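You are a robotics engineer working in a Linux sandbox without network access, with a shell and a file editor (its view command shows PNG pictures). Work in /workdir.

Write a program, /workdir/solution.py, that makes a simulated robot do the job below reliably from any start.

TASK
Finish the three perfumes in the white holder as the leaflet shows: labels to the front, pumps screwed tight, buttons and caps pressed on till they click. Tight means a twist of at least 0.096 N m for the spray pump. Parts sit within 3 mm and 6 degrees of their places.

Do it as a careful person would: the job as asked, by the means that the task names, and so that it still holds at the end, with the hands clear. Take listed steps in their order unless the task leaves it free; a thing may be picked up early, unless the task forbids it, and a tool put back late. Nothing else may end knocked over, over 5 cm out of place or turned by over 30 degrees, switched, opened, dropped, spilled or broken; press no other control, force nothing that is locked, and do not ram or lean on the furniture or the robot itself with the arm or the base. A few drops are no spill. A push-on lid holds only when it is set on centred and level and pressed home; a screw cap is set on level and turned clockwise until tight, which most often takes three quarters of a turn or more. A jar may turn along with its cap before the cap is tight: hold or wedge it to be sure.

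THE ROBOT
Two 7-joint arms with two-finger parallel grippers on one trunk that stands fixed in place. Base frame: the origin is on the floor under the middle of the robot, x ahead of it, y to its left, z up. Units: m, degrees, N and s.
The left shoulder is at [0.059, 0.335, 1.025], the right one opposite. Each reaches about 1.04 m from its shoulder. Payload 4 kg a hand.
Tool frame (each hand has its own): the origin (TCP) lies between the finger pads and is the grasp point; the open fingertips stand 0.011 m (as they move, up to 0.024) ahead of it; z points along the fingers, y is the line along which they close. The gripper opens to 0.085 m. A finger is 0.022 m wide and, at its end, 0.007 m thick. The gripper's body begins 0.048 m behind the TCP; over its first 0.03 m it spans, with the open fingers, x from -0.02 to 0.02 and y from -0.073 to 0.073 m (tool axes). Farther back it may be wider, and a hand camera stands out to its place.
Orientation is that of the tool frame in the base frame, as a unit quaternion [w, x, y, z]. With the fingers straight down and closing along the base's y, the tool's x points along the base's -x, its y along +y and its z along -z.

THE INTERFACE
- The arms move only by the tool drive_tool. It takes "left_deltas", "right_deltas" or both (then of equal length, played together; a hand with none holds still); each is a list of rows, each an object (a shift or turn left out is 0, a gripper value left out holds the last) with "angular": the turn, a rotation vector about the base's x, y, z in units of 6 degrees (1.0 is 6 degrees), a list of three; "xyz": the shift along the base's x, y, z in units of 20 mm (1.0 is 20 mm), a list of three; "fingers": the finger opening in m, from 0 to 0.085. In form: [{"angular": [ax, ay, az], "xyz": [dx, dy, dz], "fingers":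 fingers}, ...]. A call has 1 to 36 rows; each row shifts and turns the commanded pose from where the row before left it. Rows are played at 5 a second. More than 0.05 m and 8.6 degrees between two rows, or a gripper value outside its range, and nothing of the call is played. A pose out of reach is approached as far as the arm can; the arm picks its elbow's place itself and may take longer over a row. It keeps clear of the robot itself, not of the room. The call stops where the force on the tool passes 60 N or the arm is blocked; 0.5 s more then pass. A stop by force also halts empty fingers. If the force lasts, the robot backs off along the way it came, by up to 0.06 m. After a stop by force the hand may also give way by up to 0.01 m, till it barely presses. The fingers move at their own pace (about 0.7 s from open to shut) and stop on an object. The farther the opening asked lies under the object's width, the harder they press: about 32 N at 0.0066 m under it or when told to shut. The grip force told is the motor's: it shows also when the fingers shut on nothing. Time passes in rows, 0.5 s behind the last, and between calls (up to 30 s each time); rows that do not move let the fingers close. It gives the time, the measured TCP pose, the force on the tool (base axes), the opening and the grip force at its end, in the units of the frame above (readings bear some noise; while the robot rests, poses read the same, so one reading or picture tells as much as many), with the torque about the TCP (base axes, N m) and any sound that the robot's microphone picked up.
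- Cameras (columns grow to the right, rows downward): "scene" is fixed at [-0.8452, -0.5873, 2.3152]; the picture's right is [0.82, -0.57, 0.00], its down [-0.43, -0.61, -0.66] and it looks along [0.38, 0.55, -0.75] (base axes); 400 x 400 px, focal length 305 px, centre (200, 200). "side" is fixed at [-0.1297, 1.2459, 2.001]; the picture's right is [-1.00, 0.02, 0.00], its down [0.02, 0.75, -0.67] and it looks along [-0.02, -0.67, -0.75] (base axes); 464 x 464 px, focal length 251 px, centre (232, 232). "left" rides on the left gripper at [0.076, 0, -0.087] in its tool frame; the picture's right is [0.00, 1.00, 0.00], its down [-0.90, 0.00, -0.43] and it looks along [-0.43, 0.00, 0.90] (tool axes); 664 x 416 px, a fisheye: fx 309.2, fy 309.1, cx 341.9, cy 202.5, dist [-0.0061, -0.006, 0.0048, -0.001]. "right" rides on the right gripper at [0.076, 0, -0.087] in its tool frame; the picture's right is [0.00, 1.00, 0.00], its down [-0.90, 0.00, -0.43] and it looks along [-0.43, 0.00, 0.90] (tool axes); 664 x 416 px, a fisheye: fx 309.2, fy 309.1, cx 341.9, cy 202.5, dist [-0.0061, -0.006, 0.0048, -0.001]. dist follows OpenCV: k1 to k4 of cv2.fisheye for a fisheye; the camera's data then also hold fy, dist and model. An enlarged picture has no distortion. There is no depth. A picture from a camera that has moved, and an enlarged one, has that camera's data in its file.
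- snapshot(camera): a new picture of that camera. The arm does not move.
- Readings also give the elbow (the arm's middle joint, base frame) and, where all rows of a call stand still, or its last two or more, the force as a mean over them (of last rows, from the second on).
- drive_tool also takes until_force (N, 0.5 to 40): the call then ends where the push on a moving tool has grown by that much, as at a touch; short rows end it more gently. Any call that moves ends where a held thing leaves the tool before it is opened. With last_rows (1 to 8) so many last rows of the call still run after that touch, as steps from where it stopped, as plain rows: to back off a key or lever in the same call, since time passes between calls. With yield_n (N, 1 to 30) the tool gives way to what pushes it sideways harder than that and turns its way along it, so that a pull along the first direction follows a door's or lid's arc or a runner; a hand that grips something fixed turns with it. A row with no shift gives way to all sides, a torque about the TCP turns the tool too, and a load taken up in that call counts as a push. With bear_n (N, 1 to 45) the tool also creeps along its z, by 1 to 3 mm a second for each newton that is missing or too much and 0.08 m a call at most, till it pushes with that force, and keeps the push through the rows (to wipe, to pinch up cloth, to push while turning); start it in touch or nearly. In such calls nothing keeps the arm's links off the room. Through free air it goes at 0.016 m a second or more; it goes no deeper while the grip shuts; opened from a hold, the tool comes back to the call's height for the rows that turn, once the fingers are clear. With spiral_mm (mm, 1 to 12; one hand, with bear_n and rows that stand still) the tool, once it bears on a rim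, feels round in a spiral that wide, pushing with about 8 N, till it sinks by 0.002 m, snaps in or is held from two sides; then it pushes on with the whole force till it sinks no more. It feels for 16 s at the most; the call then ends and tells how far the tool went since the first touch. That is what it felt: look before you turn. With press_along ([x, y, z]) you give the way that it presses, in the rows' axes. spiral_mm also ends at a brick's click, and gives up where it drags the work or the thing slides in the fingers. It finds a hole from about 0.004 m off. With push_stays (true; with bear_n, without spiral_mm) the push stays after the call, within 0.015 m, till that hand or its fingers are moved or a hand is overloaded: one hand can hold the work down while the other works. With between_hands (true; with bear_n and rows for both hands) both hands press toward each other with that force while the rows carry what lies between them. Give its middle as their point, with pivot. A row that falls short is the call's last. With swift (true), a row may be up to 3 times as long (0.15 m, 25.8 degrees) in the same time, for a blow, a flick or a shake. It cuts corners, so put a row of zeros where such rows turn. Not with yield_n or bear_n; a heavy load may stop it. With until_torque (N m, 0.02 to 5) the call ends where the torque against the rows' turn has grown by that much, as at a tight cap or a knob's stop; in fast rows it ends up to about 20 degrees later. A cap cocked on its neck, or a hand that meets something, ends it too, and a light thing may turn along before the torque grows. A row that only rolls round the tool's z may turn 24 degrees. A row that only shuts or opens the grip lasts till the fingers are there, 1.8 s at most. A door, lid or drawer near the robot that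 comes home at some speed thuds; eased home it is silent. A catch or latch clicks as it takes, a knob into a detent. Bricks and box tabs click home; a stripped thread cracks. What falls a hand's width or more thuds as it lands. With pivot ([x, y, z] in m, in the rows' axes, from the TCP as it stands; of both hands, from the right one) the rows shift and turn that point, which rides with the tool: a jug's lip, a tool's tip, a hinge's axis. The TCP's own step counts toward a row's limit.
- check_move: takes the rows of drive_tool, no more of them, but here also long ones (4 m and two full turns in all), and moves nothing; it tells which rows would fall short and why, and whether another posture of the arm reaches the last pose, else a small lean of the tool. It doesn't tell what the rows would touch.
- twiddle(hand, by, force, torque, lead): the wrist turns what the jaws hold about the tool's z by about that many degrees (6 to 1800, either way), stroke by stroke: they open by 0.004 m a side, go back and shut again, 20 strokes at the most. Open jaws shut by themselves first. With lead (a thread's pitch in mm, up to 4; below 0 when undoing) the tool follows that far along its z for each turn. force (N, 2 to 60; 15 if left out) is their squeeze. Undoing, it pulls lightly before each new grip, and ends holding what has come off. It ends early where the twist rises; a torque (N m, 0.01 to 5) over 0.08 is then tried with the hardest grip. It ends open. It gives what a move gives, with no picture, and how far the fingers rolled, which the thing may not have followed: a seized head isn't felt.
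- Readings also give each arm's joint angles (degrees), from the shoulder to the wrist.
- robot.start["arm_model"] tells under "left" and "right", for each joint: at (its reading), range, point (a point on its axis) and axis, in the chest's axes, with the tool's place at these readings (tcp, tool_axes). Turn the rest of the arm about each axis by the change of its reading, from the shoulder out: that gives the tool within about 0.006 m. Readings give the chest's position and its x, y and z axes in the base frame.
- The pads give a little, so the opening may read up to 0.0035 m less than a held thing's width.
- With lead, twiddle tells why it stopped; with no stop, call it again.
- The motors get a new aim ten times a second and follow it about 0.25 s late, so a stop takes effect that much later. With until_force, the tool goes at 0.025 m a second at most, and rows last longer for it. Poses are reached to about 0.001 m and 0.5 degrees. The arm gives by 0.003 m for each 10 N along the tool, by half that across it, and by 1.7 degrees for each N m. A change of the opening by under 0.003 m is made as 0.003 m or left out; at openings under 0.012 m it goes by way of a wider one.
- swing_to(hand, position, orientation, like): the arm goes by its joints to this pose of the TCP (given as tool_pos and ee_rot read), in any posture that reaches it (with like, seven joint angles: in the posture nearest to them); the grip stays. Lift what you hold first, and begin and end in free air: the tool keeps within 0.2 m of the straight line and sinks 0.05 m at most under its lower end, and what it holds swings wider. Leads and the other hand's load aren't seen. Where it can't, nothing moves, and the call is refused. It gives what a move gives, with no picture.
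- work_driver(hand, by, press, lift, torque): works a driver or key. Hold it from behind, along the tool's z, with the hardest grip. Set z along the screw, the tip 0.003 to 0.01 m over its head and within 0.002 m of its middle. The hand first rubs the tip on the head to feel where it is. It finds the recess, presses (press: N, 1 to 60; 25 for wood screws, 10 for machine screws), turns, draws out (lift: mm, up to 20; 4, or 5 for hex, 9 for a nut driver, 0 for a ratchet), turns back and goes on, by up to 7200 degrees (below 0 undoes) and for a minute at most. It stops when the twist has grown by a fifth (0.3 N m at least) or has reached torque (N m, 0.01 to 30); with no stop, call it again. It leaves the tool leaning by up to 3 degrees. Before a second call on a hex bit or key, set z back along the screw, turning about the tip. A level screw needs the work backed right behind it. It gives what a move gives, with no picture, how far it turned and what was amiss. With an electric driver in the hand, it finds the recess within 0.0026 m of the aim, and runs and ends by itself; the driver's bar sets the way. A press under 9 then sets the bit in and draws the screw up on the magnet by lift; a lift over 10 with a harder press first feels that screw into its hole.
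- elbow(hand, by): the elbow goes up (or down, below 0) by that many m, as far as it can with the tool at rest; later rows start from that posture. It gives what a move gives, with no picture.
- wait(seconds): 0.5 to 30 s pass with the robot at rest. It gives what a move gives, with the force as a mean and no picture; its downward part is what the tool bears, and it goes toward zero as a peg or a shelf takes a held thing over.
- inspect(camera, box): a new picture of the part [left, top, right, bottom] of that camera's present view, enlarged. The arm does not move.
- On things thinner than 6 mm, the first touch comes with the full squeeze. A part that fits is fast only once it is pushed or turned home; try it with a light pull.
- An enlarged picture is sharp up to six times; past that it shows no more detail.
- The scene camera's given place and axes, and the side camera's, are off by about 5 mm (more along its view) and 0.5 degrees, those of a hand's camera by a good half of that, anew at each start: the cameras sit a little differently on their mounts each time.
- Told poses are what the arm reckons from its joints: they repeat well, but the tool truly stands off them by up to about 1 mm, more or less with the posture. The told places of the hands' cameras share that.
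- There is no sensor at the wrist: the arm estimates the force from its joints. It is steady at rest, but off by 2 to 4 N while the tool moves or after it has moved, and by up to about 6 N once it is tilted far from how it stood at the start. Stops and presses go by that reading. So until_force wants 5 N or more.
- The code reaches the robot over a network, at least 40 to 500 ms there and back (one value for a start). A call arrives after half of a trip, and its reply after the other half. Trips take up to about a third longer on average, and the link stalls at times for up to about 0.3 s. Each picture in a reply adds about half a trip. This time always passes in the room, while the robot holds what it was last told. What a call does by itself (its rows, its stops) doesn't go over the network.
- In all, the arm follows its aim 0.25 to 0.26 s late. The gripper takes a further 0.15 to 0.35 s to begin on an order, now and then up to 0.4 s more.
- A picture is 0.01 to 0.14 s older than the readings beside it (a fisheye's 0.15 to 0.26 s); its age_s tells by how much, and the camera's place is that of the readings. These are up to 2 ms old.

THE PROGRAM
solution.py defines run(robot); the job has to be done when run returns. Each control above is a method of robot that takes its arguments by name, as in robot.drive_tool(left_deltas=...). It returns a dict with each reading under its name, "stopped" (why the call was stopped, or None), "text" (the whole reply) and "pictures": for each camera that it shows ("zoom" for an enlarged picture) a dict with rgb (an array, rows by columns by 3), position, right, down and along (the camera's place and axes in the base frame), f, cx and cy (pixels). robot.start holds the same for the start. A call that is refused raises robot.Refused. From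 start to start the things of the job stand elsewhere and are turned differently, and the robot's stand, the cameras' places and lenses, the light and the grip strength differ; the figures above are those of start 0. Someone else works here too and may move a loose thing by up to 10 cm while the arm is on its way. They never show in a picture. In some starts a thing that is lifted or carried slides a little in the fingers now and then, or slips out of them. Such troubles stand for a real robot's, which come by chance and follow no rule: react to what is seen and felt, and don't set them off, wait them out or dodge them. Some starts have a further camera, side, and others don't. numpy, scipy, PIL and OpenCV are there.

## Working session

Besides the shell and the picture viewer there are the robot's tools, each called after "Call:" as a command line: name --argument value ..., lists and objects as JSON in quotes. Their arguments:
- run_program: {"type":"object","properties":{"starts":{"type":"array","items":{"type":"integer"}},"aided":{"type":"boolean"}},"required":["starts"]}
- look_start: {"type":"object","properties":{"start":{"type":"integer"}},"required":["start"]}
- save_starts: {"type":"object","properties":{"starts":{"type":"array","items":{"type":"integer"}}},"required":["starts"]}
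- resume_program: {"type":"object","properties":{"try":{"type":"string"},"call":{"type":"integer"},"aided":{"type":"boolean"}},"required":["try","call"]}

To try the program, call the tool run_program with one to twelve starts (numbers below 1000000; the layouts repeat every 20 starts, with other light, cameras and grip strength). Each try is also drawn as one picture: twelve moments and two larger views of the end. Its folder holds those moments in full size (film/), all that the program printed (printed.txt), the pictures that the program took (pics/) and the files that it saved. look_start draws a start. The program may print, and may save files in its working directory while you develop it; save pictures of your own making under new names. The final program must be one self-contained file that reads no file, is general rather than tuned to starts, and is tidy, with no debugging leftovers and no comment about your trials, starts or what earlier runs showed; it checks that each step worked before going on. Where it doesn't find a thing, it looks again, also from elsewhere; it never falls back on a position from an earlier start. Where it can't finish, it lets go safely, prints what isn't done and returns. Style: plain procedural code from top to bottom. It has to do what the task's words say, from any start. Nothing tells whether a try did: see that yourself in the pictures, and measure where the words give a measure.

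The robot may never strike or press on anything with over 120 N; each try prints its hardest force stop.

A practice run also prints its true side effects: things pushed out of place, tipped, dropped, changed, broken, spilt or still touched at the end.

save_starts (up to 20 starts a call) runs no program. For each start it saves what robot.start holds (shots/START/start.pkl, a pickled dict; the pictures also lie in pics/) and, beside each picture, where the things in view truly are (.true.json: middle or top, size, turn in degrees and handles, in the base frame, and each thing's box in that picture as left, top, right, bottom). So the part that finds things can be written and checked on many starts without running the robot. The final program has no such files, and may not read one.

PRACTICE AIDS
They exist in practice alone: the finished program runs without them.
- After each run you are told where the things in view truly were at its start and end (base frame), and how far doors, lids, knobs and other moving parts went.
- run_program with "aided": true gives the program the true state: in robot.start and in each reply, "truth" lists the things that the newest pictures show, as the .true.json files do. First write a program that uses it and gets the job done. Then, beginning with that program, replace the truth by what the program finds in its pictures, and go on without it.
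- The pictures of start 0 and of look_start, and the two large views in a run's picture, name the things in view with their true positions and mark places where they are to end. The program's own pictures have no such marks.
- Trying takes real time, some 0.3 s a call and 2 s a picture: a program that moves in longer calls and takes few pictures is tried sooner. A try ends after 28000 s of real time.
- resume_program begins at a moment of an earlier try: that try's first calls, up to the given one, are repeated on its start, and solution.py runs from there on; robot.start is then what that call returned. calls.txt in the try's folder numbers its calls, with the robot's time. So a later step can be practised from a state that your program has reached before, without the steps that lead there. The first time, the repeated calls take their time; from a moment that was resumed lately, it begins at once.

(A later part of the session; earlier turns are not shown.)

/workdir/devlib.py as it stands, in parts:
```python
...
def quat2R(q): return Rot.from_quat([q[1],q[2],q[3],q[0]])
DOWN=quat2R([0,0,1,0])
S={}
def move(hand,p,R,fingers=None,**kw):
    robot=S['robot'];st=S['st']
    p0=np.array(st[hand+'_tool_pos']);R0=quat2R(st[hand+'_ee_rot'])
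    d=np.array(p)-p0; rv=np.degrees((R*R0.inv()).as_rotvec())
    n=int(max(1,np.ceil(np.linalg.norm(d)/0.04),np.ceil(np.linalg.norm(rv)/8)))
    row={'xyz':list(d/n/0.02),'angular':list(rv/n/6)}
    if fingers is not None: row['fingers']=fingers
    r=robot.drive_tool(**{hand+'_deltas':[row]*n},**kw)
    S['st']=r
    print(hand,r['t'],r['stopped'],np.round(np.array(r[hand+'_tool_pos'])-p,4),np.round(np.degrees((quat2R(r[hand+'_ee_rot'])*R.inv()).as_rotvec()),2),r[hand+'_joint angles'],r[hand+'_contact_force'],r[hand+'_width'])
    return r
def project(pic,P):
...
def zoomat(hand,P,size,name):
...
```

View /workdir/view/a.png

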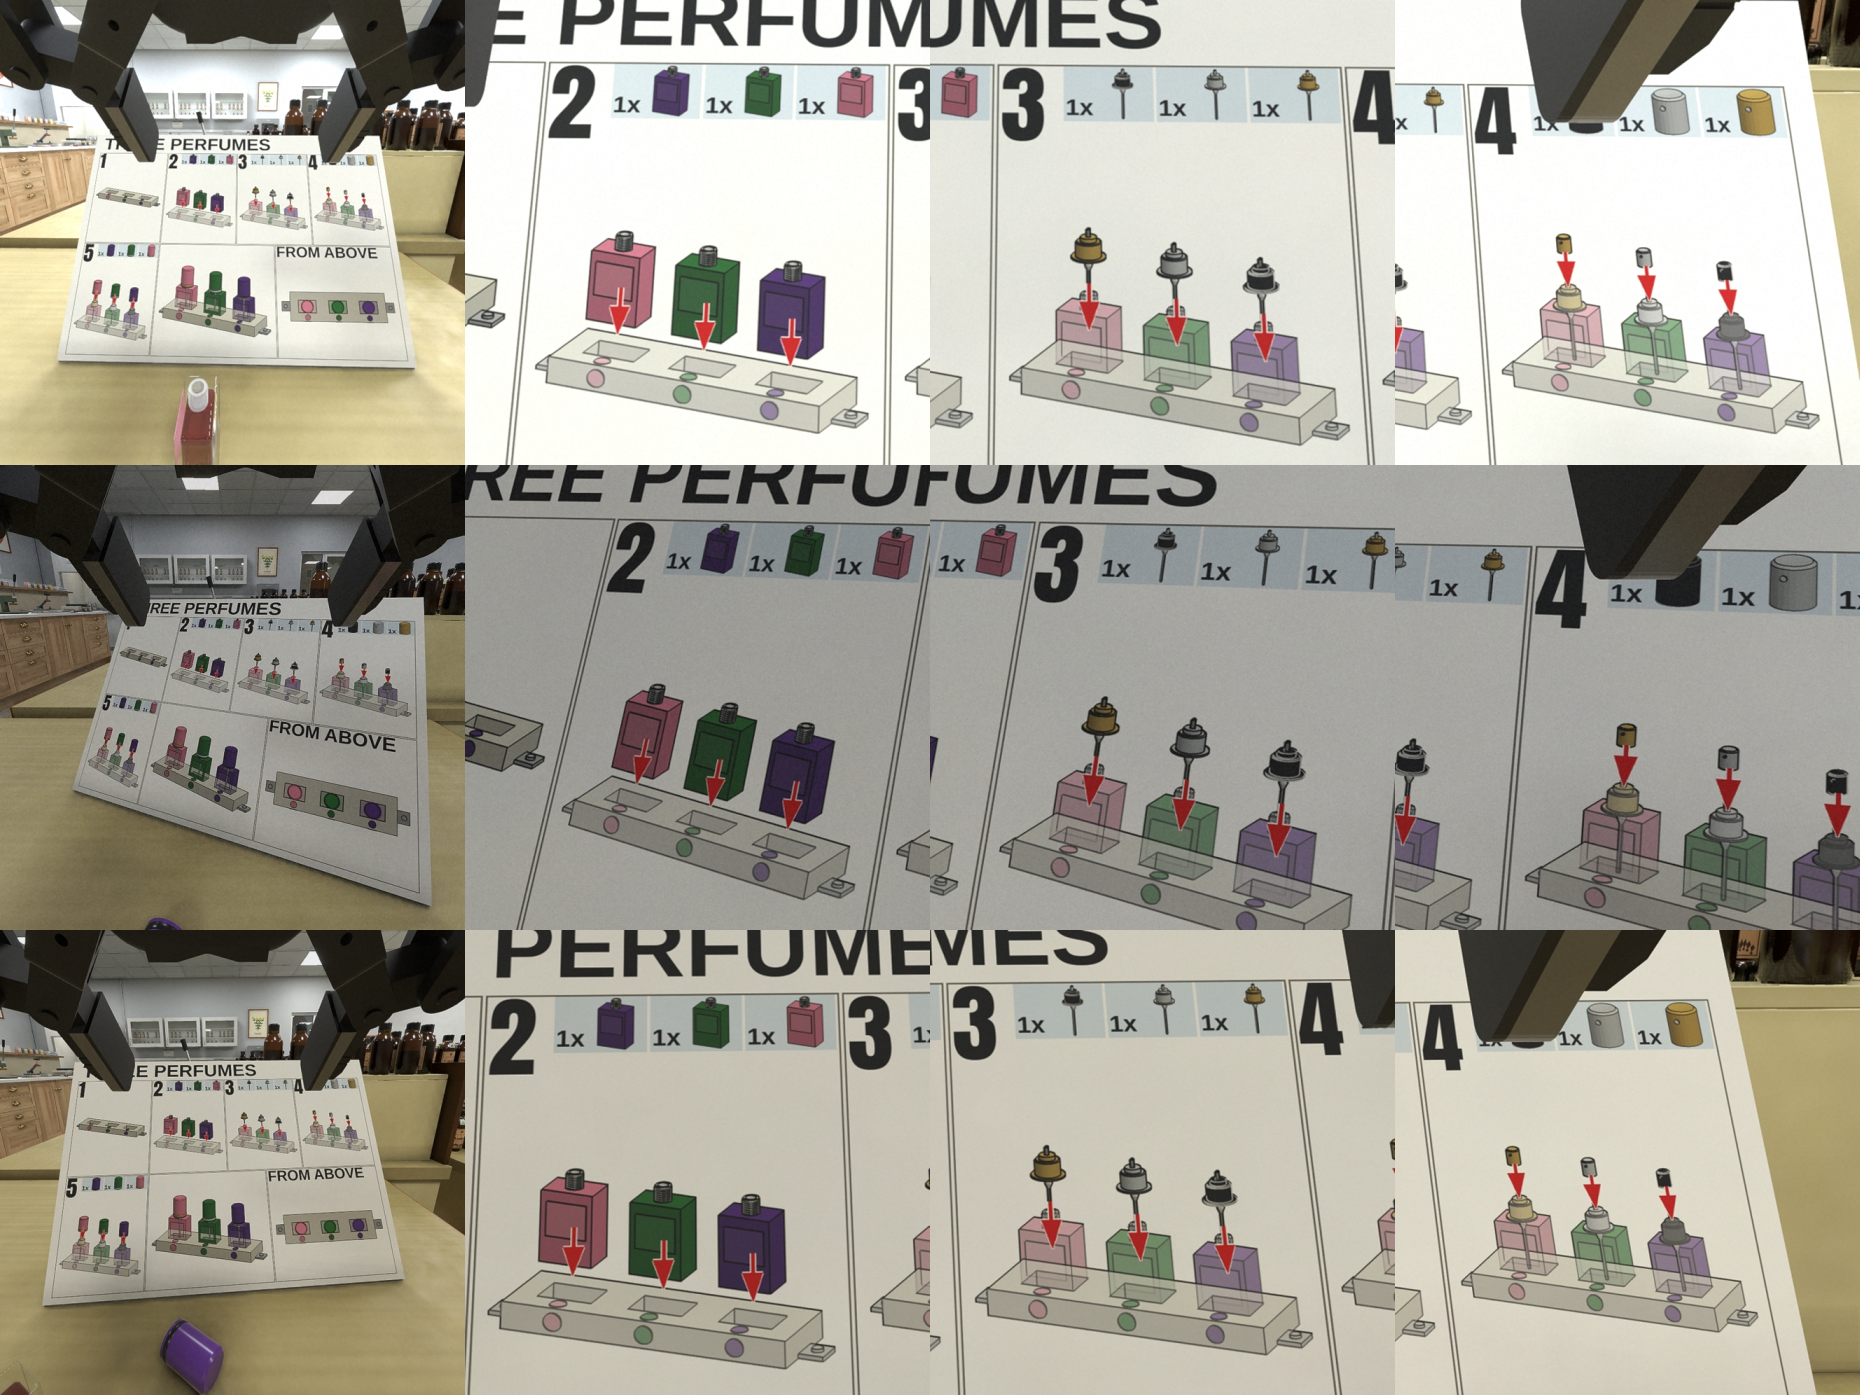

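```bash
cd /workdir; cat > vis0.py <<'EOF'
import numpy as np, cv2, pickle, json
from devlib import project
def topview(pic,z,x0=0.42,x1=1.0,y0=-0.6,y1=0.7,res=0.001):
    xs=np.arange(x1,x0,-res); ys=np.arange(y1,y0,-res)
    X,Y=np.meshgrid(xs,ys,indexing='ij'); P=np.stack([X,Y,np.full_like(X,z)],-1)
    uv=project(pic,P).astype(np.float32)
    return cv2.remap(pic['rgb'],uv[...,0]-0.5,uv[...,1]-0.5,cv2.INTER_CUBIC)
if __name__=='__main__':
    ims=[]
    for s in range(20):
        st=pickle.load(open(f'shots/{s}/start.pkl','rb'))
        im=topview(st['pictures']['left'],0.765,x0=0.45,x1=0.85,y0=-0.3,y1=0.5,res=0.002).copy()
        for x in (0.5,0.6,0.7,0.8): cv2.line(im,(0,int((0.85-x)/0.002)),(400,int((0.85-x)/0.002)),(0,0,255),1)
        for y in (-0.2,0,0.2,0.4): cv2.line(im,(int((0.5-y)/0.002),0),(int((0.5-y)/0.002),200),(0,0,255) if y else (255,0,0),1)
        for sy in (0.335,-0.335): cv2.circle(im,(int((0.5-sy)/0.002),int((0.85-0.059)/0.002)),int(0.715/0.002),(0,255,255),1)
        cv2.putText(im,str(s),(5,190),0,0.7,(255,0,0),2)
        ims.append(im[:200,:400,::-1])
    cv2.imwrite('view/a.png',np.vstack([np.hstack(ims[i:i+4]) for i in range(0,20,4)]))
EOF
python3 vis0.py
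```

```text
(no output)
```

View /workdir/view/a.png

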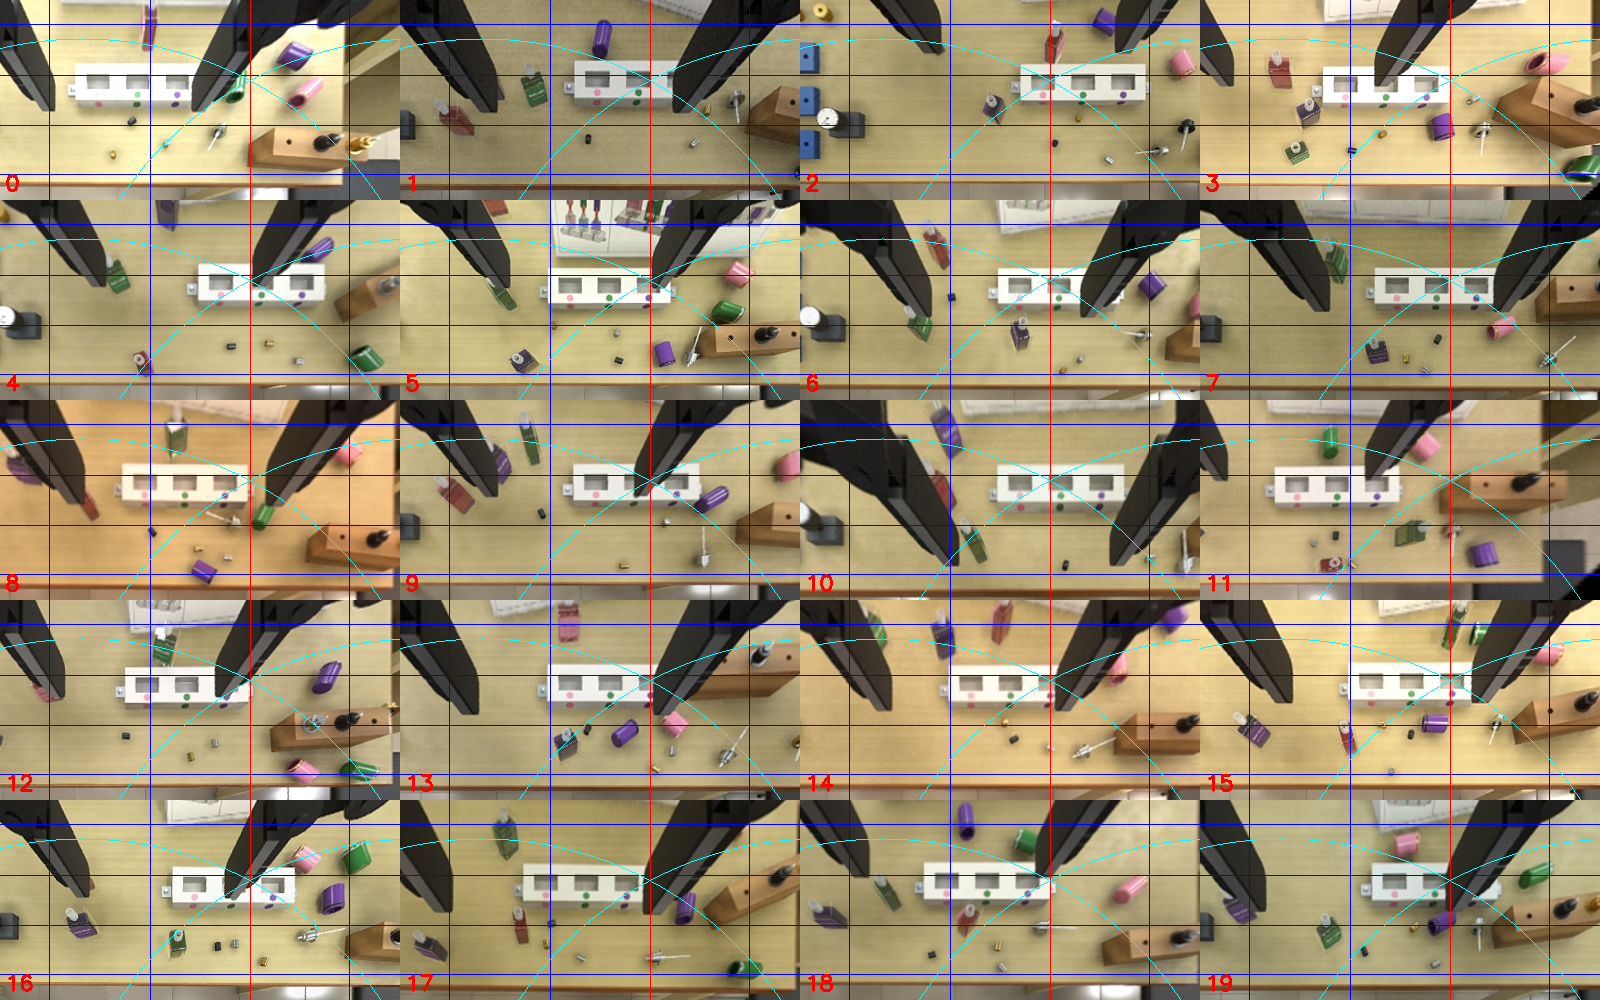

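```bash
cd /workdir; sed -i 's/^    print(name,box.*$//' devlib.py; cat devlib.py > solution.py; cat >> solution.py <<'EOF'
def run(robot):
    S['robot']=robot;S['st']=robot.start
    R=Rot.from_euler('y',-45,degrees=True)*DOWN
    move('left',[0.45,0.25,0.95],R)
    move('left',[0.45,0.25,0.775],R)
    zoomat('left',[0.52,0.249,0.78],0.10,'bottle')
    zoomat('left',[0.52,0.249,0.805],0.06,'neck')
    zoomat('left',[0.526,0.193,0.746],0.04,'but1')
    zoomat('left',[0.57,0.274,0.748],0.04,'but2')
    move('left',[0.45,0.095,0.775],R)
    zoomat('left',[0.581,0.095,0.78],0.10,'bottle2')
    zoomat('left',[0.68,0.15,0.76],0.12,'holder')
    move('left',[0.45,0.25,0.95],R)
    move('right',[0.45,-0.07,0.95],R)
    move('right',[0.45,-0.05,0.79],R)
    zoomat('right',[0.542,-0.071,0.756],0.07,'cap')
    zoomat('right',[0.574,-0.008,0.757],0.1,'pump')
    zoomat('right',[0.658,-0.081,0.81],0.06,'pump2')
    move('right',[0.45,-0.07,0.95],R)
    move('right',[0.65,-0.008,0.85],DOWN)
    zoomat('right',[0.574,-0.008,0.757],0.1,'pump3')
    zoomat('right',[0.542,-0.071,0.756],0.07,'cap2')
    move('right',[0.45,-0.25,0.95],DOWN)
    move('left',[0.6,0.249,0.9],DOWN)
    zoomat('left',[0.52,0.249,0.8],0.06,'bottle3')
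    zoomat('left',[0.526,0.193,0.746],0.04,'but3')
    zoomat('left',[0.587,0.228,0.746],0.04,'but4')
EOF
```

```text
(no output)
```

Call:
run_program --starts '[11]'

```text
start 11: the program ran to its end; ended at 29 s after 24 calls; force stops 0; side effects: none; picture: runs/004_start11/film.png
truly, at the start (base frame, m): square bottle middle [0.52, 0.249, 0.78], turned -85.0 degrees; square bottle middle [0.581, 0.095, 0.78], turned -3.0 degrees; square bottle middle [0.59, 0.523, 0.78], turned 129.0 degrees; spray pump middle [0.665, -0.211, 0.757], turned -63.0 degrees; spray button middle [0.526, 0.193, 0.746], turned -130.0 degrees; tall overcap middle [0.766, 0.046, 0.756], turned 44.0 degrees; spray pump middle [0.574, -0.008, 0.757], turned -67.0 degrees; spray button middle [0.57, 0.274, 0.748], turned -94.0 degrees; tall overcap middle [0.775, 0.241, 0.756], turned 2.0 degrees; spray pump middle [0.658, -0.081, 0.787], turned -90.0 degrees; spray button middle [0.587, 0.228, 0.746], turned 175.0 degrees; tall overcap middle [0.542, -0.071, 0.756], turned -164.0 degrees; pump rest middle [0.658, -0.081, 0.77], turned -90.0 degrees; leaflet middle [0.941, 0.156, 0.873], turned -92.0 degrees
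truly, at the end (base frame, m): square bottle middle [0.52, 0.249, 0.78], turned -85.0 degrees; square bottle middle [0.581, 0.095, 0.78], turned -3.0 degrees; square bottle middle [0.59, 0.523, 0.78], turned 129.0 degrees; spray pump middle [0.665, -0.211, 0.757], turned -63.0 degrees; spray button middle [0.526, 0.193, 0.746], turned -130.0 degrees; tall overcap middle [0.766, 0.046, 0.756], turned 44.0 degrees; spray pump middle [0.574, -0.008, 0.757], turned -67.0 degrees; spray button middle [0.57, 0.274, 0.748], turned -94.0 degrees; tall overcap middle [0.775, 0.241, 0.756], turned 2.0 degrees; spray pump middle [0.658, -0.081, 0.787], turned -90.0 degrees; spray button middle [0.587, 0.228, 0.746], turned 175.0 degrees; tall overcap middle [0.542, -0.071, 0.756], turned -164.0 degrees; pump rest middle [0.658, -0.081, 0.77], turned -90.0 degrees; leaflet middle [0.941, 0.156, 0.873], turned -92.0 degrees
left 2.7 None [-0.0003 -0.0004  0.0004] [-0.15  0.08  0.06] [-38.1, 18.8, -75.2, 144.4, 109.0, 40.7, 52.2] [1.1, -1.1, -0.4] 0.0853
left 4.5 None [ 0.0013 -0.0005  0.1642] [ 0.26  0.33 -0.02] [-36.3, 34.5, -86.1, 145.0, 105.5, 60.8, 55.6] [1.3, 0.5, 0.9] 0.0853
left 8.4 None [ 0.0005  0.0001 -0.0004] [0.06 0.23 0.15] [12.1, 73.8, -63.3, 134.3, 121.1, 98.0, 30.5] [-0.3, 0.3, 0.2] 0.0853
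left 11.8 None [ 0.     -0.0004  0.0003] [-0.04 -0.03  0.11] [-38.9, 37.0, -92.6, 144.4, 102.3, 64.8, 58.6] [2.0, -0.1, -0.1] 0.0853
right 14.4 None [ 0.0001 -0.0005  0.0003] [ 0.19 -0.03 -0.17] [43.1, 18.9, -16.5, 126.2, 83.1, 42.1, 52.9] [-1.4, 1.5, 0.4] 0.0853
right 16.4 None [-0.0001  0.0007 -0.0005] [-0.3   0.08  0.12] [47.5, 46.7, -15.0, 128.7, 113.4, 51.9, 14.0] [-2.0, 0.0, 0.1] 0.0853
right 19.6 None [-0.0003 -0.0001  0.0006] [ 0.17 -0.03  0.19] [42.8, 18.8, -16.7, 126.4, 83.5, 42.0, 52.8] [-0.4, 1.0, -1.0] 0.0853
right 22.1 None [ 0.0004 -0.0003 -0.0013] [-0.23  0.    0.11] [15.1, 68.0, -50.8, 41.4, 46.5, 84.0, 133.9] [-1.2, 1.8, 0.1] 0.0853
right 25.8 None [-0.0004 -0.0007  0.0005] [ 0.   -0.11 -0.11] [-33.3, 34.8, -69.2, 102.3, 35.2, 68.1, 133.3] [-0.8, 2.1, -1.5] 0.0853
left 28.0 None [-0.0001  0.      0.    ] [-0.23  0.    0.23] [-23.8, 63.0, -79.0, 76.2, 61.0, 86.6, 130.9] [2.5, -1.1, 1.3] 0.0853
```

```bash
cd /workdir; cat > mont.py <<'EOF'
import sys,cv2,numpy as np
def mont(files,cols,size,out='view/a.png',rot=False):
    ims=[]
    for f in files:
        im=cv2.imread(f) if isinstance(f,str) else f
        if im is None: im=np.zeros((size,size,3),np.uint8)
        if rot: im=cv2.rotate(im,cv2.ROTATE_180)
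        s=size/max(im.shape[:2]); im=cv2.resize(im,None,fx=s,fy=s,interpolation=cv2.INTER_AREA if s<1 else cv2.INTER_CUBIC).copy()
        if isinstance(f,str): cv2.putText(im,f.split('/')[-1][:-4],(4,14),0,0.45,(0,0,255),1)
        ims.append(im)
    h=max(i.shape[0] for i in ims)
    ims=[cv2.copyMakeBorder(i,0,h-i.shape[0],0,max(0,size-i.shape[1]),0)[:,:size] for i in ims]
    while len(ims)%cols: ims.append(np.zeros_like(ims[0]))
    cv2.imwrite(out,np.vstack([np.hstack(ims[i:i+cols]) for i in range(0,len(ims),cols)]))
if __name__=='__main__':
    mont(sys.argv[3:],int(sys.argv[1]),int(sys.argv[2]))
EOF
cd runs/004_start11; python3 -c "
import sys; sys.path.insert(0,'/workdir')
from mont import mont
mont([n+'.png' for n in 'bottle but2 bottle2 holder cap pump pump2 pump3 cap2 bottle3 but3 but4'.split()],4,440,'/workdir/view/a.png',True)"
```

```text
(no output)
```

View /workdir/view/a.png

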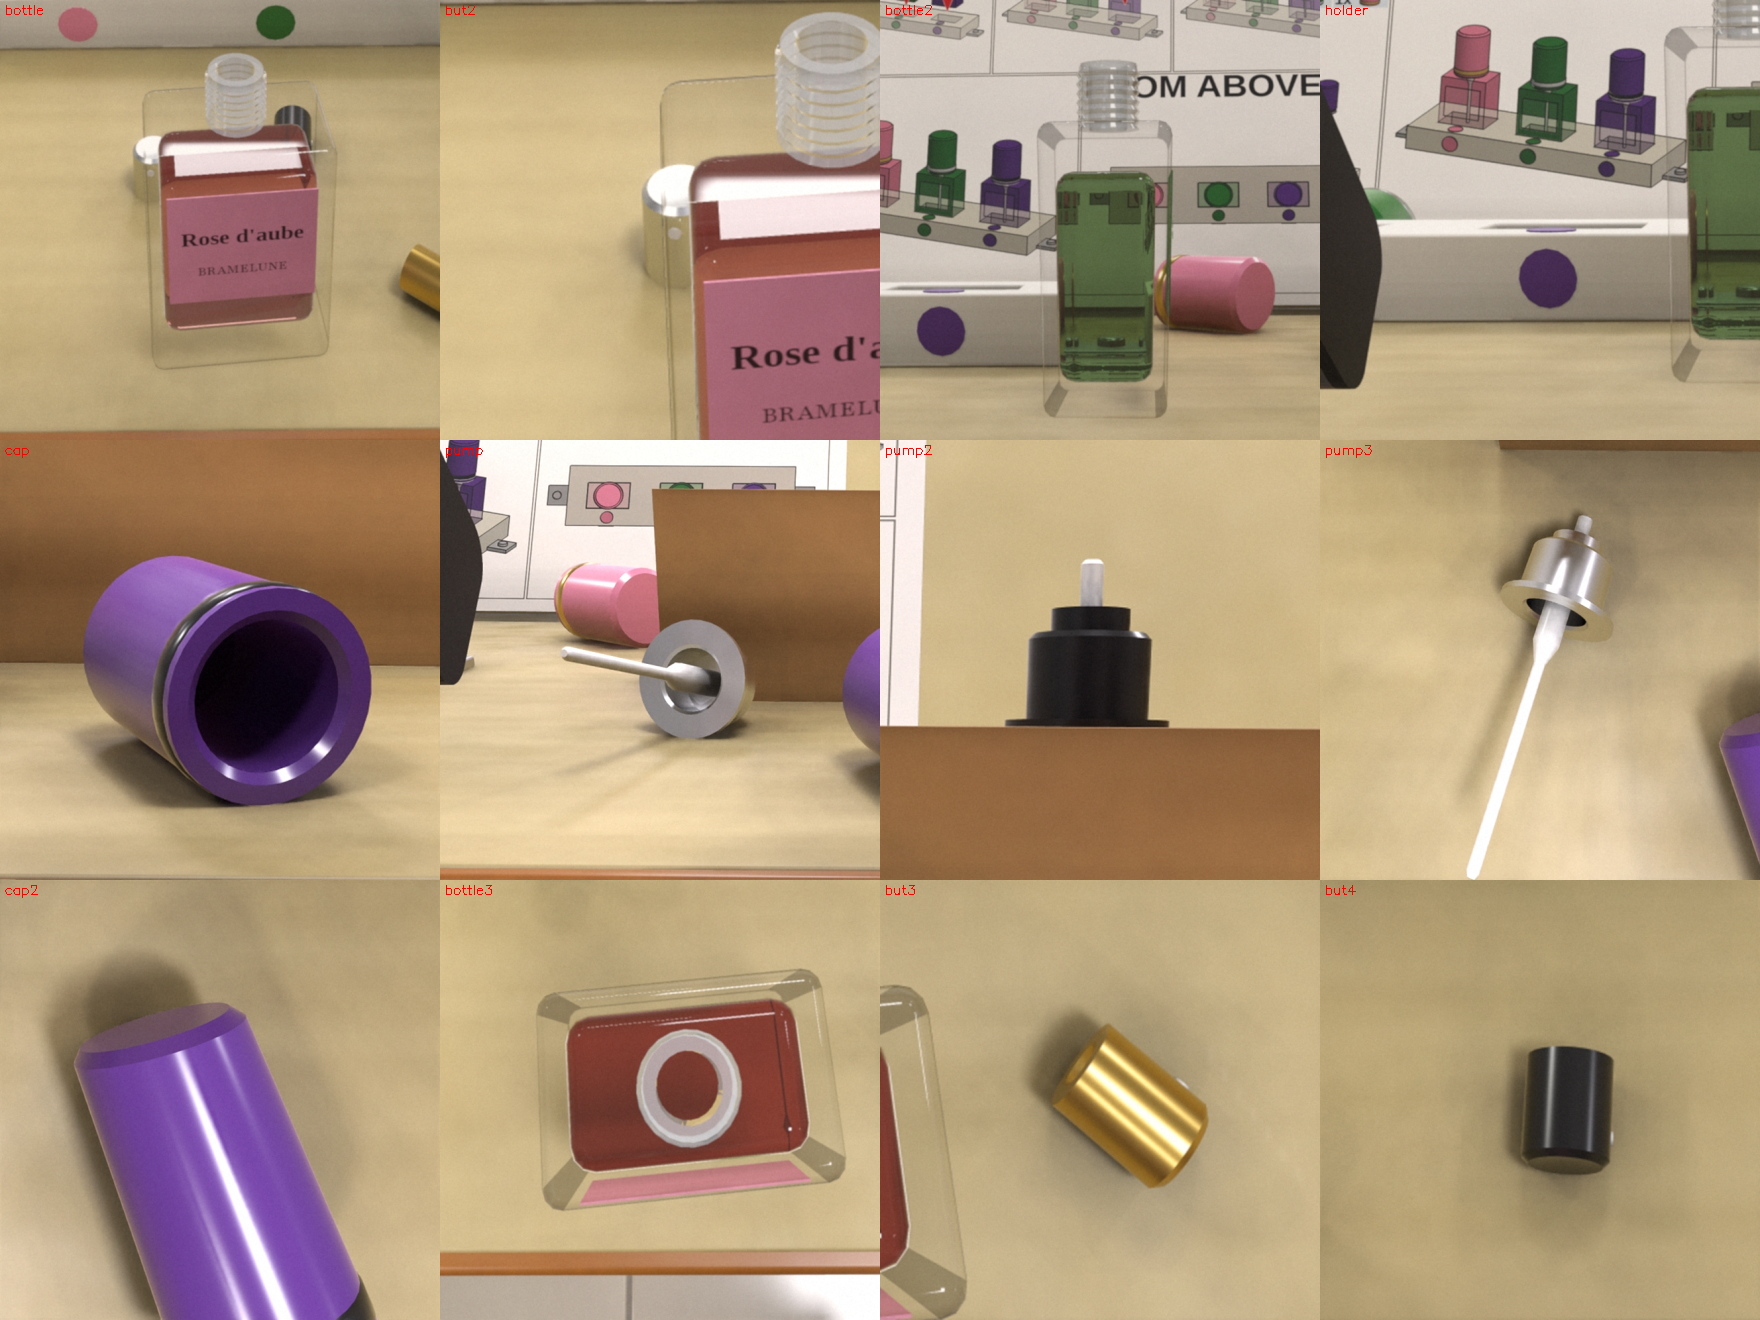

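```bash
cd /workdir; cat > meas.py <<'EOF'
import numpy as np, cv2, pickle, sys
from devlib import project
from mont import mont
def rect(pk,c,u,v,half,res=0.0001):
    z=pickle.load(open(pk,'rb'))
    a=np.arange(-half[0],half[0],res); b=np.arange(half[1],-half[1],-res)
    A,B=np.meshgrid(a,b); P=np.array(c)+A[...,None]*u+B[...,None]*v
    uv=project(z,P).astype(np.float32)
    im=cv2.remap(z['rgb'][:,:,::-1].copy(),uv[...,0]-0.5,uv[...,1]-0.5,cv2.INTER_CUBIC)
    for k in range(-60,61,5):
        x=int(round((k*0.001+half[0])/res)); y=int(round((half[1]-k*0.001)/res))
        cv2.line(im,(x,0),(x,8 if k%10 else 14),(0,0,255),1); cv2.line(im,(0,y),(8 if k%10 else 14,y),(0,0,255),1)
        if k%10==0: cv2.putText(im,str(k),(x-6,26),0,0.35,(0,0,255),1); cv2.putText(im,str(k),(16,y+4),0,0.35,(0,0,255),1)
    return im
def facing(pk,c,axis):
    z=pickle.load(open(pk,'rb')); d=np.array(c)-z['position']; u=np.cross(d,axis); return u/np.linalg.norm(u)
d='runs/004_start11/'
Z=np.array([0,0,1.])
ims=[]
c=[0.658,-0.081,0.80]; ims.append(rect(d+'pump2.pkl',c,facing(d+'pump2.pkl',c,Z),Z,(0.03,0.045)))
c=[0.581-0.0,0.095,0.78]; ims.append(rect(d+'bottle2.pkl',c,facing(d+'bottle2.pkl',c,Z),Z,(0.03,0.045)))
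a=np.radians(-85); u=np.array([np.cos(a),np.sin(a),0]); n=np.array([np.sin(a),-np.cos(a),0])
c=np.array([0.52,0.249,0.78])+0.015*n; ims.append(rect(d+'bottle.pkl',c,u,Z,(0.03,0.045)))
cv2.imwrite('view/a.png',np.hstack(ims))
EOF
python3 meas.py
```

```text
(no output)
```

View /workdir/view/a.png

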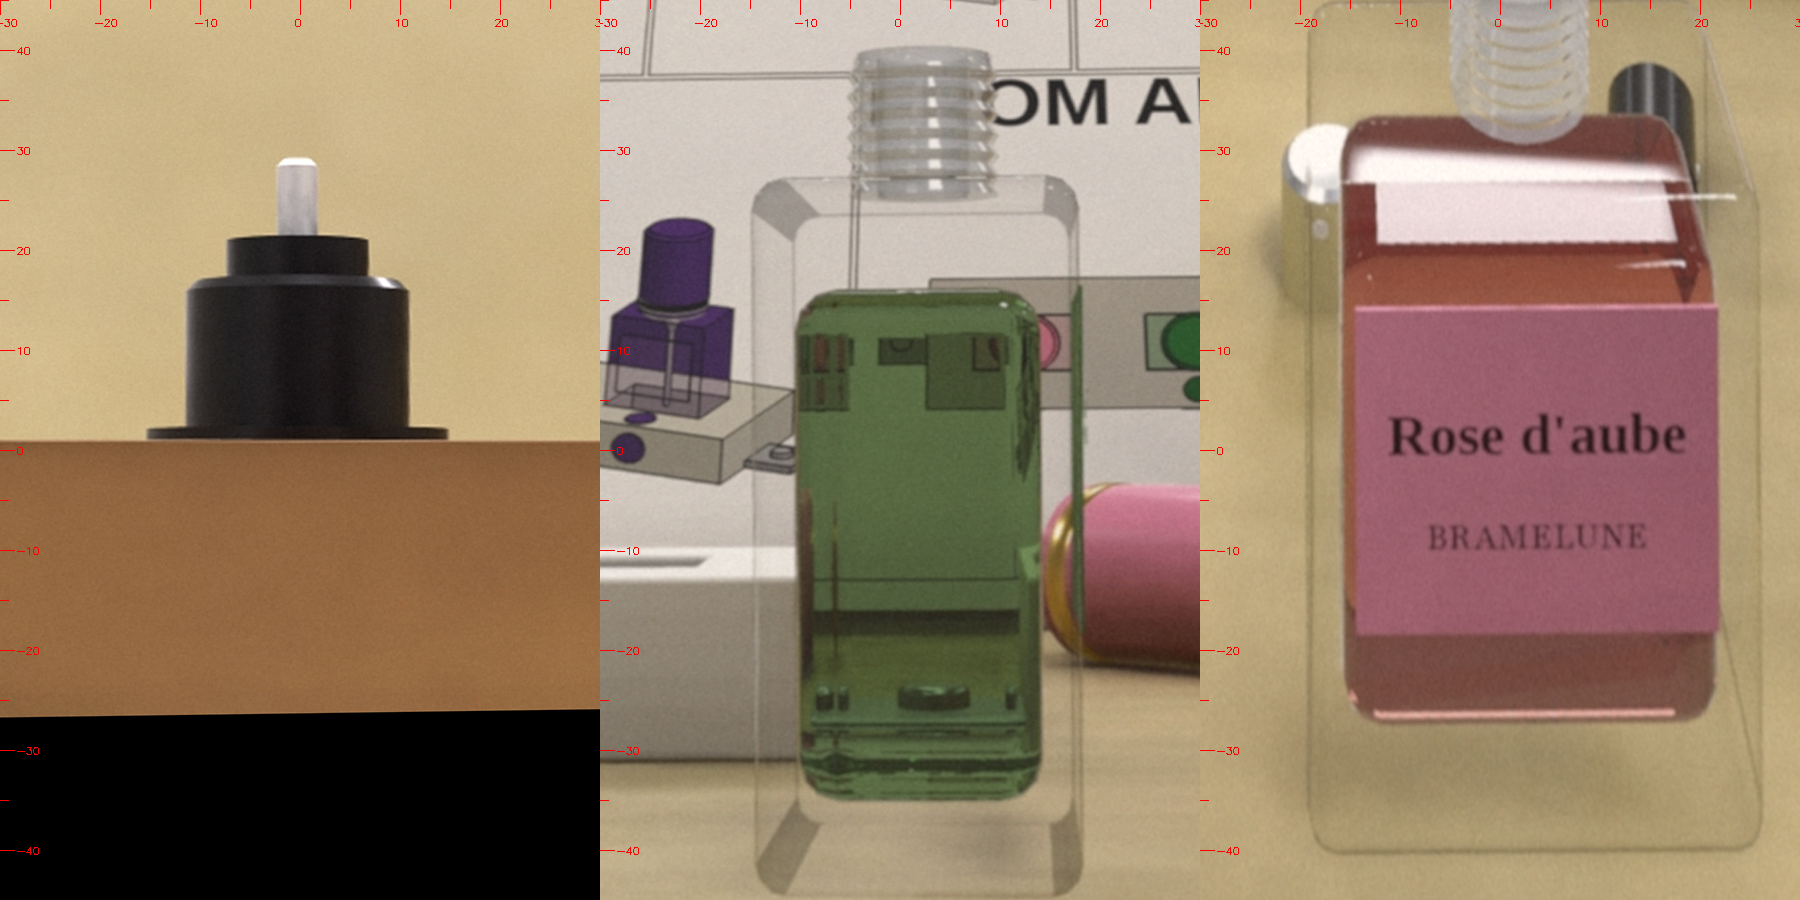

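```bash
cd /workdir; cat devlib.py > solution.py; cat >> solution.py <<'EOF'
def rows(hand,poses):
    st=S['st'];p0=np.array(st[hand+'_tool_pos']);R0=quat2R(st[hand+'_ee_rot']);out=[]
    for p,R in poses:
        out.append({'xyz':list((np.array(p)-p0)/0.02),'angular':list(np.degrees((R*R0.inv()).as_rotvec())/6)});p0=np.array(p);R0=R
    return out
def run(robot):
    S['robot']=robot;S['st']=robot.start
    Rz=lambda a:Rot.from_euler('z',a,degrees=True)
    Ry=lambda a:Rot.from_euler('y',a,degrees=True)
    for path in ([([0.6,-0.1,0.95],Rz(90)*DOWN),([0.6,-0.1,0.95],Rz(180)*DOWN),([0.68,0.0,0.9],Ry(-90)*Rz(180)*DOWN)],
                 [([0.6,-0.1,0.95],Rz(-90)*DOWN),([0.6,-0.1,0.95],Rz(-180)*DOWN),([0.68,0.0,0.9],Ry(-90)*Rz(180)*DOWN)],
                 [([0.75,-0.1,0.8],DOWN),([0.85,-0.1,0.8],DOWN)]):
        r=robot.check_move(right_deltas=rows('right',path)); print({k:v for k,v in r.items()})
    move('left',[0.5,0.40,1.0],Rz(-70)*Ry(-60)*DOWN*Rz(180)) if 0 else None
    move('right',[0.55,-0.1,0.95],DOWN,fingers=0.085)
    move('left',[0.55,0.3,1.05],Rz(-90)*DOWN)
    move('left',[0.55,0.2,1.02],Rz(-90)*Ry(-55)*DOWN)
    zoomat('left',[0.53,-0.1,1.03],0.26,'g1')
    move('right',[0.55,-0.1,0.95],Rz(-90)*DOWN,fingers=0.085)
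    zoomat('left',[0.55,-0.1,1.03],0.26,'g2')
    for w in (0.085,0.05,0.03,0.013,0.0):
        r=robot.drive_tool(right_deltas=[{'fingers':w}]);S['st']=r
        print(w,r['right_width'],r['right_gripper_force'],r['right_tool_pos'])
        zoomat('left',[0.55,-0.1,0.97],0.16,'w%d'%(w*1000))
    for i in range(4):
        r=robot.drive_tool(right_deltas=[{'xyz':[0.0,0,0]}]);print(r['right_tool_pos'],r['right_ee_rot'],r['t'])
    for i in range(6):
        r=robot.drive_tool(right_deltas=[{'xyz':[0.01,0,0]}]);print(r['right_tool_pos'],r['right_ee_rot'],r['t'])
EOF
sed -i "s/^    print(hand,r\['t'\]/    if S.get('v'): print(hand,r['t']/" solution.py
```

```text
(no output)
```

Call:
run_program --starts '[0]'

```text
start 0: the program ran to its end; ended at 24 s after 29 calls; force stops 0; side effects: none; picture: runs/005_start0/film.png
truly, at the start (base frame, m): square bottle middle [0.78, 0.209, 0.78], turned -178.0 degrees; square bottle middle [0.613, 0.537, 0.78], turned -172.0 degrees; square bottle middle [0.611, 0.6, 0.78], turned 16.0 degrees; spray pump middle [0.539, -0.154, 0.787], turned -94.0 degrees; spray button middle [0.545, 0.279, 0.748], turned -57.0 degrees; tall overcap middle [0.668, -0.116, 0.756], turned 134.0 degrees; spray pump middle [0.579, 0.067, 0.757], turned -81.0 degrees; spray button middle [0.569, 0.167, 0.748], turned -61.0 degrees; tall overcap middle [0.683, 0.026, 0.756], turned 174.0 degrees; spray pump middle [0.543, -0.096, 0.787], turned -94.0 degrees; spray button middle [0.616, 0.24, 0.746], turned 130.0 degrees; tall overcap middle [0.745, -0.093, 0.756], turned -113.0 degrees; pump rest middle [0.543, -0.096, 0.77], turned -94.0 degrees
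truly, at the end (base frame, m): square bottle middle [0.78, 0.209, 0.78], turned -178.0 degrees; square bottle middle [0.613, 0.537, 0.78], turned -172.0 degrees; square bottle middle [0.611, 0.6, 0.78], turned 16.0 degrees; spray pump middle [0.539, -0.154, 0.787], turned -94.0 degrees; spray button middle [0.545, 0.279, 0.748], turned -57.0 degrees; tall overcap middle [0.668, -0.116, 0.756], turned 134.0 degrees; spray pump middle [0.579, 0.067, 0.757], turned -81.0 degrees; spray button middle [0.569, 0.167, 0.748], turned -61.0 degrees; tall overcap middle [0.683, 0.026, 0.756], turned 174.0 degrees; spray pump middle [0.543, -0.096, 0.787], turned -94.0 degrees; spray button middle [0.616, 0.24, 0.746], turned 130.0 degrees; tall overcap middle [0.745, -0.093, 0.756], turned -113.0 degrees; pump rest middle [0.543, -0.096, 0.77], turned -94.0 degrees
{'stopped': None, 'text': 'right hand would fall short: row 1, 2, 3 (row 1: joint 6, 7 at its end (1 is at the shoulder); short by 0.039 m and 28.0 degrees; another posture of the arm reaches the last pose)', 'right hand would fall short': 'row 1, 2, 3 (row 1: joint 6, 7 at its end (1 is at the shoulder); short by 0.039 m and 28.0 degrees; another posture of the arm reaches the last pose)', 'pictures': {}}
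{'stopped': None, 'text': 'every row is in reach', 'every row is in reach': '', 'pictures': {}}
{'stopped': None, 'text': 'right hand would fall short: row 2 (row 2: joint 4 at its end (1 is at the shoulder); short by 0.095 m and 0.0 degrees; no clear posture reaches the last pose from here; it does with the tool turned by [0.0, -30.0, 0.0] degrees about the base axes)', 'right hand would fall short': 'row 2 (row 2: joint 4 at its end (1 is at the shoulder); short by 0.095 m and 0.0 degrees; no clear posture reaches the last pose from here; it does with the tool turned by [0.0, -30.0, 0.0] degrees about the base axes)', 'pictures': {}}
0.085 0.0852 0.0 [0.5502, -0.0999, 0.95]
0.05 0.0504 0.1 [0.5502, -0.0999, 0.9499]
0.03 0.0304 0.1 [0.5501, -0.0999, 0.95]
0.013 0.0132 0.1 [0.5501, -0.0999, 0.9499]
0.0 0.0 23.3 [0.5501, -0.0999, 0.9499]
[0.5501, -0.0999, 0.9499] [0.002, 0.707, 0.708, -0.001] 16.3
[0.5501, -0.0999, 0.9499] [0.002, 0.707, 0.708, -0.001] 17.2
[0.5501, -0.0999, 0.9499] [0.002, 0.707, 0.708, -0.001] 18.0
[0.5501, -0.0999, 0.9499] [0.002, 0.707, 0.708, -0.001] 18.8
[0.5501, -0.0999, 0.9499] [0.002, 0.707, 0.708, -0.001] 19.7
[0.5501, -0.0999, 0.9499] [0.002, 0.707, 0.708, -0.001] 20.5
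[0.5506, -0.1, 0.9502] [0.003, 0.707, 0.708, -0.001] 21.3
[0.5508, -0.1003, 0.9499] [0.002, 0.707, 0.708, -0.001] 22.2
[0.5508, -0.1003, 0.9499] [0.002, 0.707, 0.708, -0.001] 23.0
[0.5508, -0.1003, 0.9499] [0.002, 0.707, 0.708, -0.001] 23.8
```

```bash
cd /workdir; cat > m2.py <<'EOF'
from meas import *
d='runs/005_start0/'
X=np.array([-1.,0,0])
a=rect(d+'g1.pkl',[0.55,-0.1,0.95],X,Z,(0.13,0.2),0.0004)
b=rect(d+'g2.pkl',[0.55,-0.1,0.95],X,Z,(0.13,0.2),0.0004)
ims=[a[:620],b[:620]]
r2=[rect(d+f'w{w}.pkl',[0.55,-0.089,0.95],X,Z,(0.08,0.06),0.0003) for w in (85,30,0)]
top=np.hstack(ims); bot=np.hstack(r2)
top=cv2.copyMakeBorder(top,0,0,0,bot.shape[1]-top.shape[1],0)
cv2.imwrite('view/a.png',(255*(np.vstack([top,bot])/255)**0.6).astype(np.uint8))
EOF
sed -i 's/range(-60,61,5)/range(-200,201,5 if res<0.0002 else 10)/; s/if k%10==0: cv2/if k%(10 if res<0.0002 else 20)==0: cv2/' meas.py; python3 m2.py
```

```text
(no output)
```

View /workdir/view/a.png

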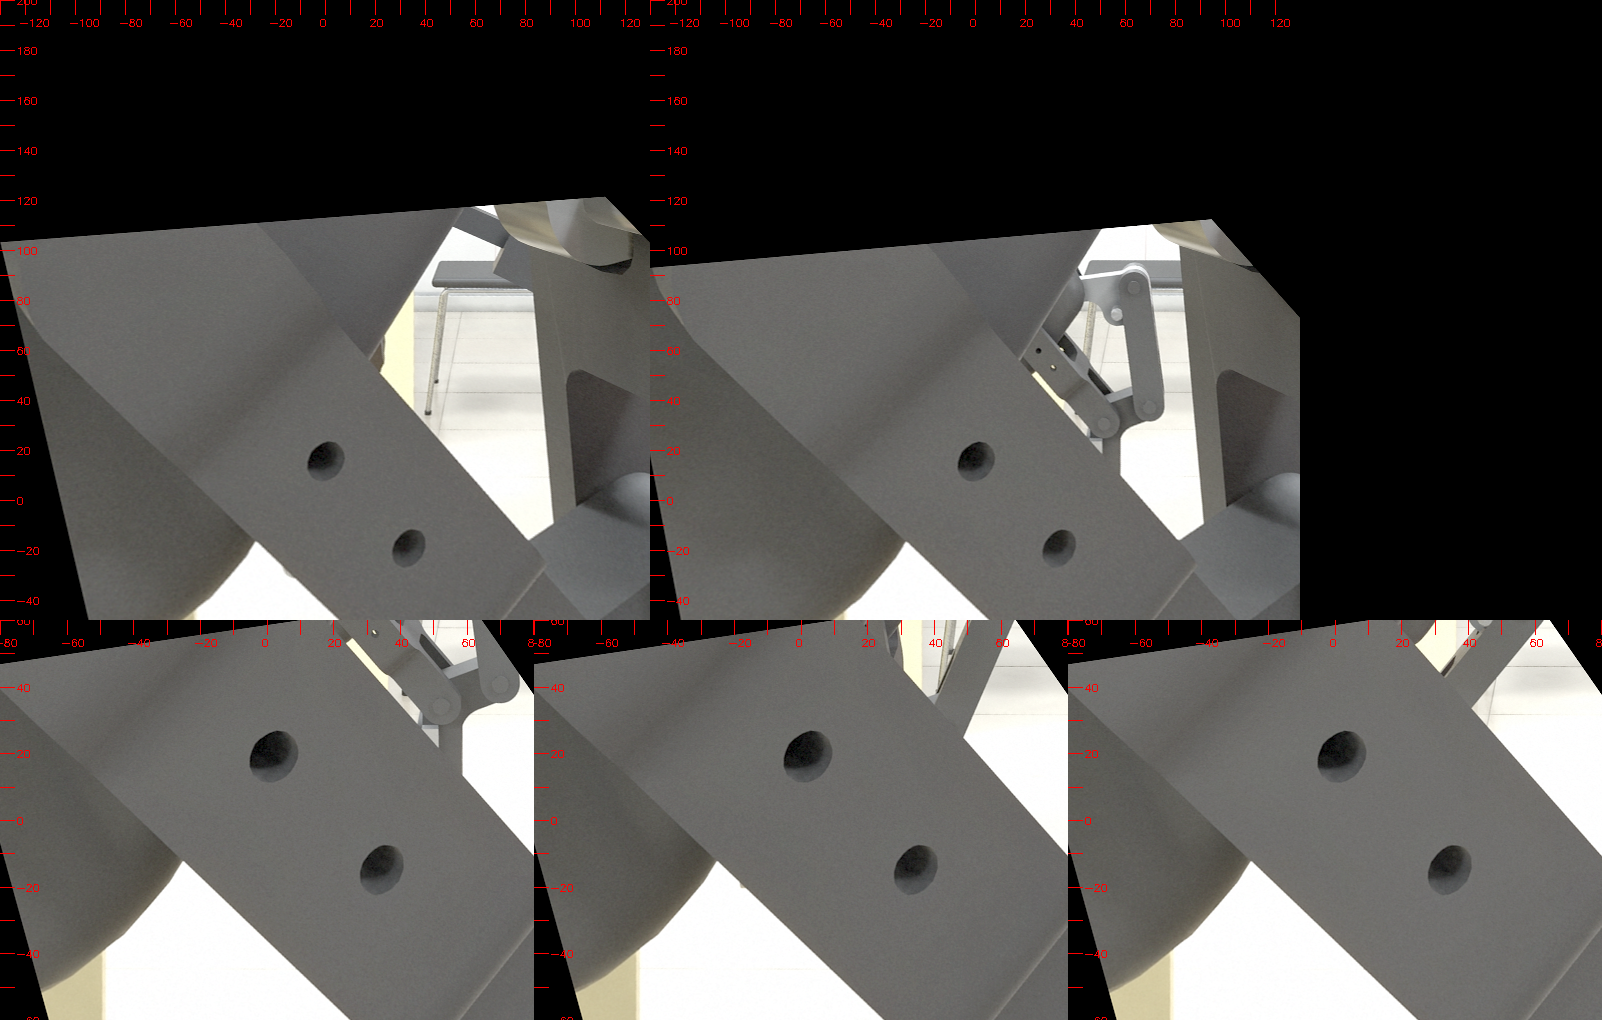

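```bash
cd /workdir; python3 -c "
import cv2,numpy as np
from mont import mont
a=[cv2.imread(f'shots/{s}/pics/000_side.png')[40:330,0:260] for s in (0,2)]+[cv2.imread(f'shots/{s}/pics/000_scene.png')[70:330,170:400] for s in (0,)]
mont(a,3,640)"
```

```text
(no output)
```

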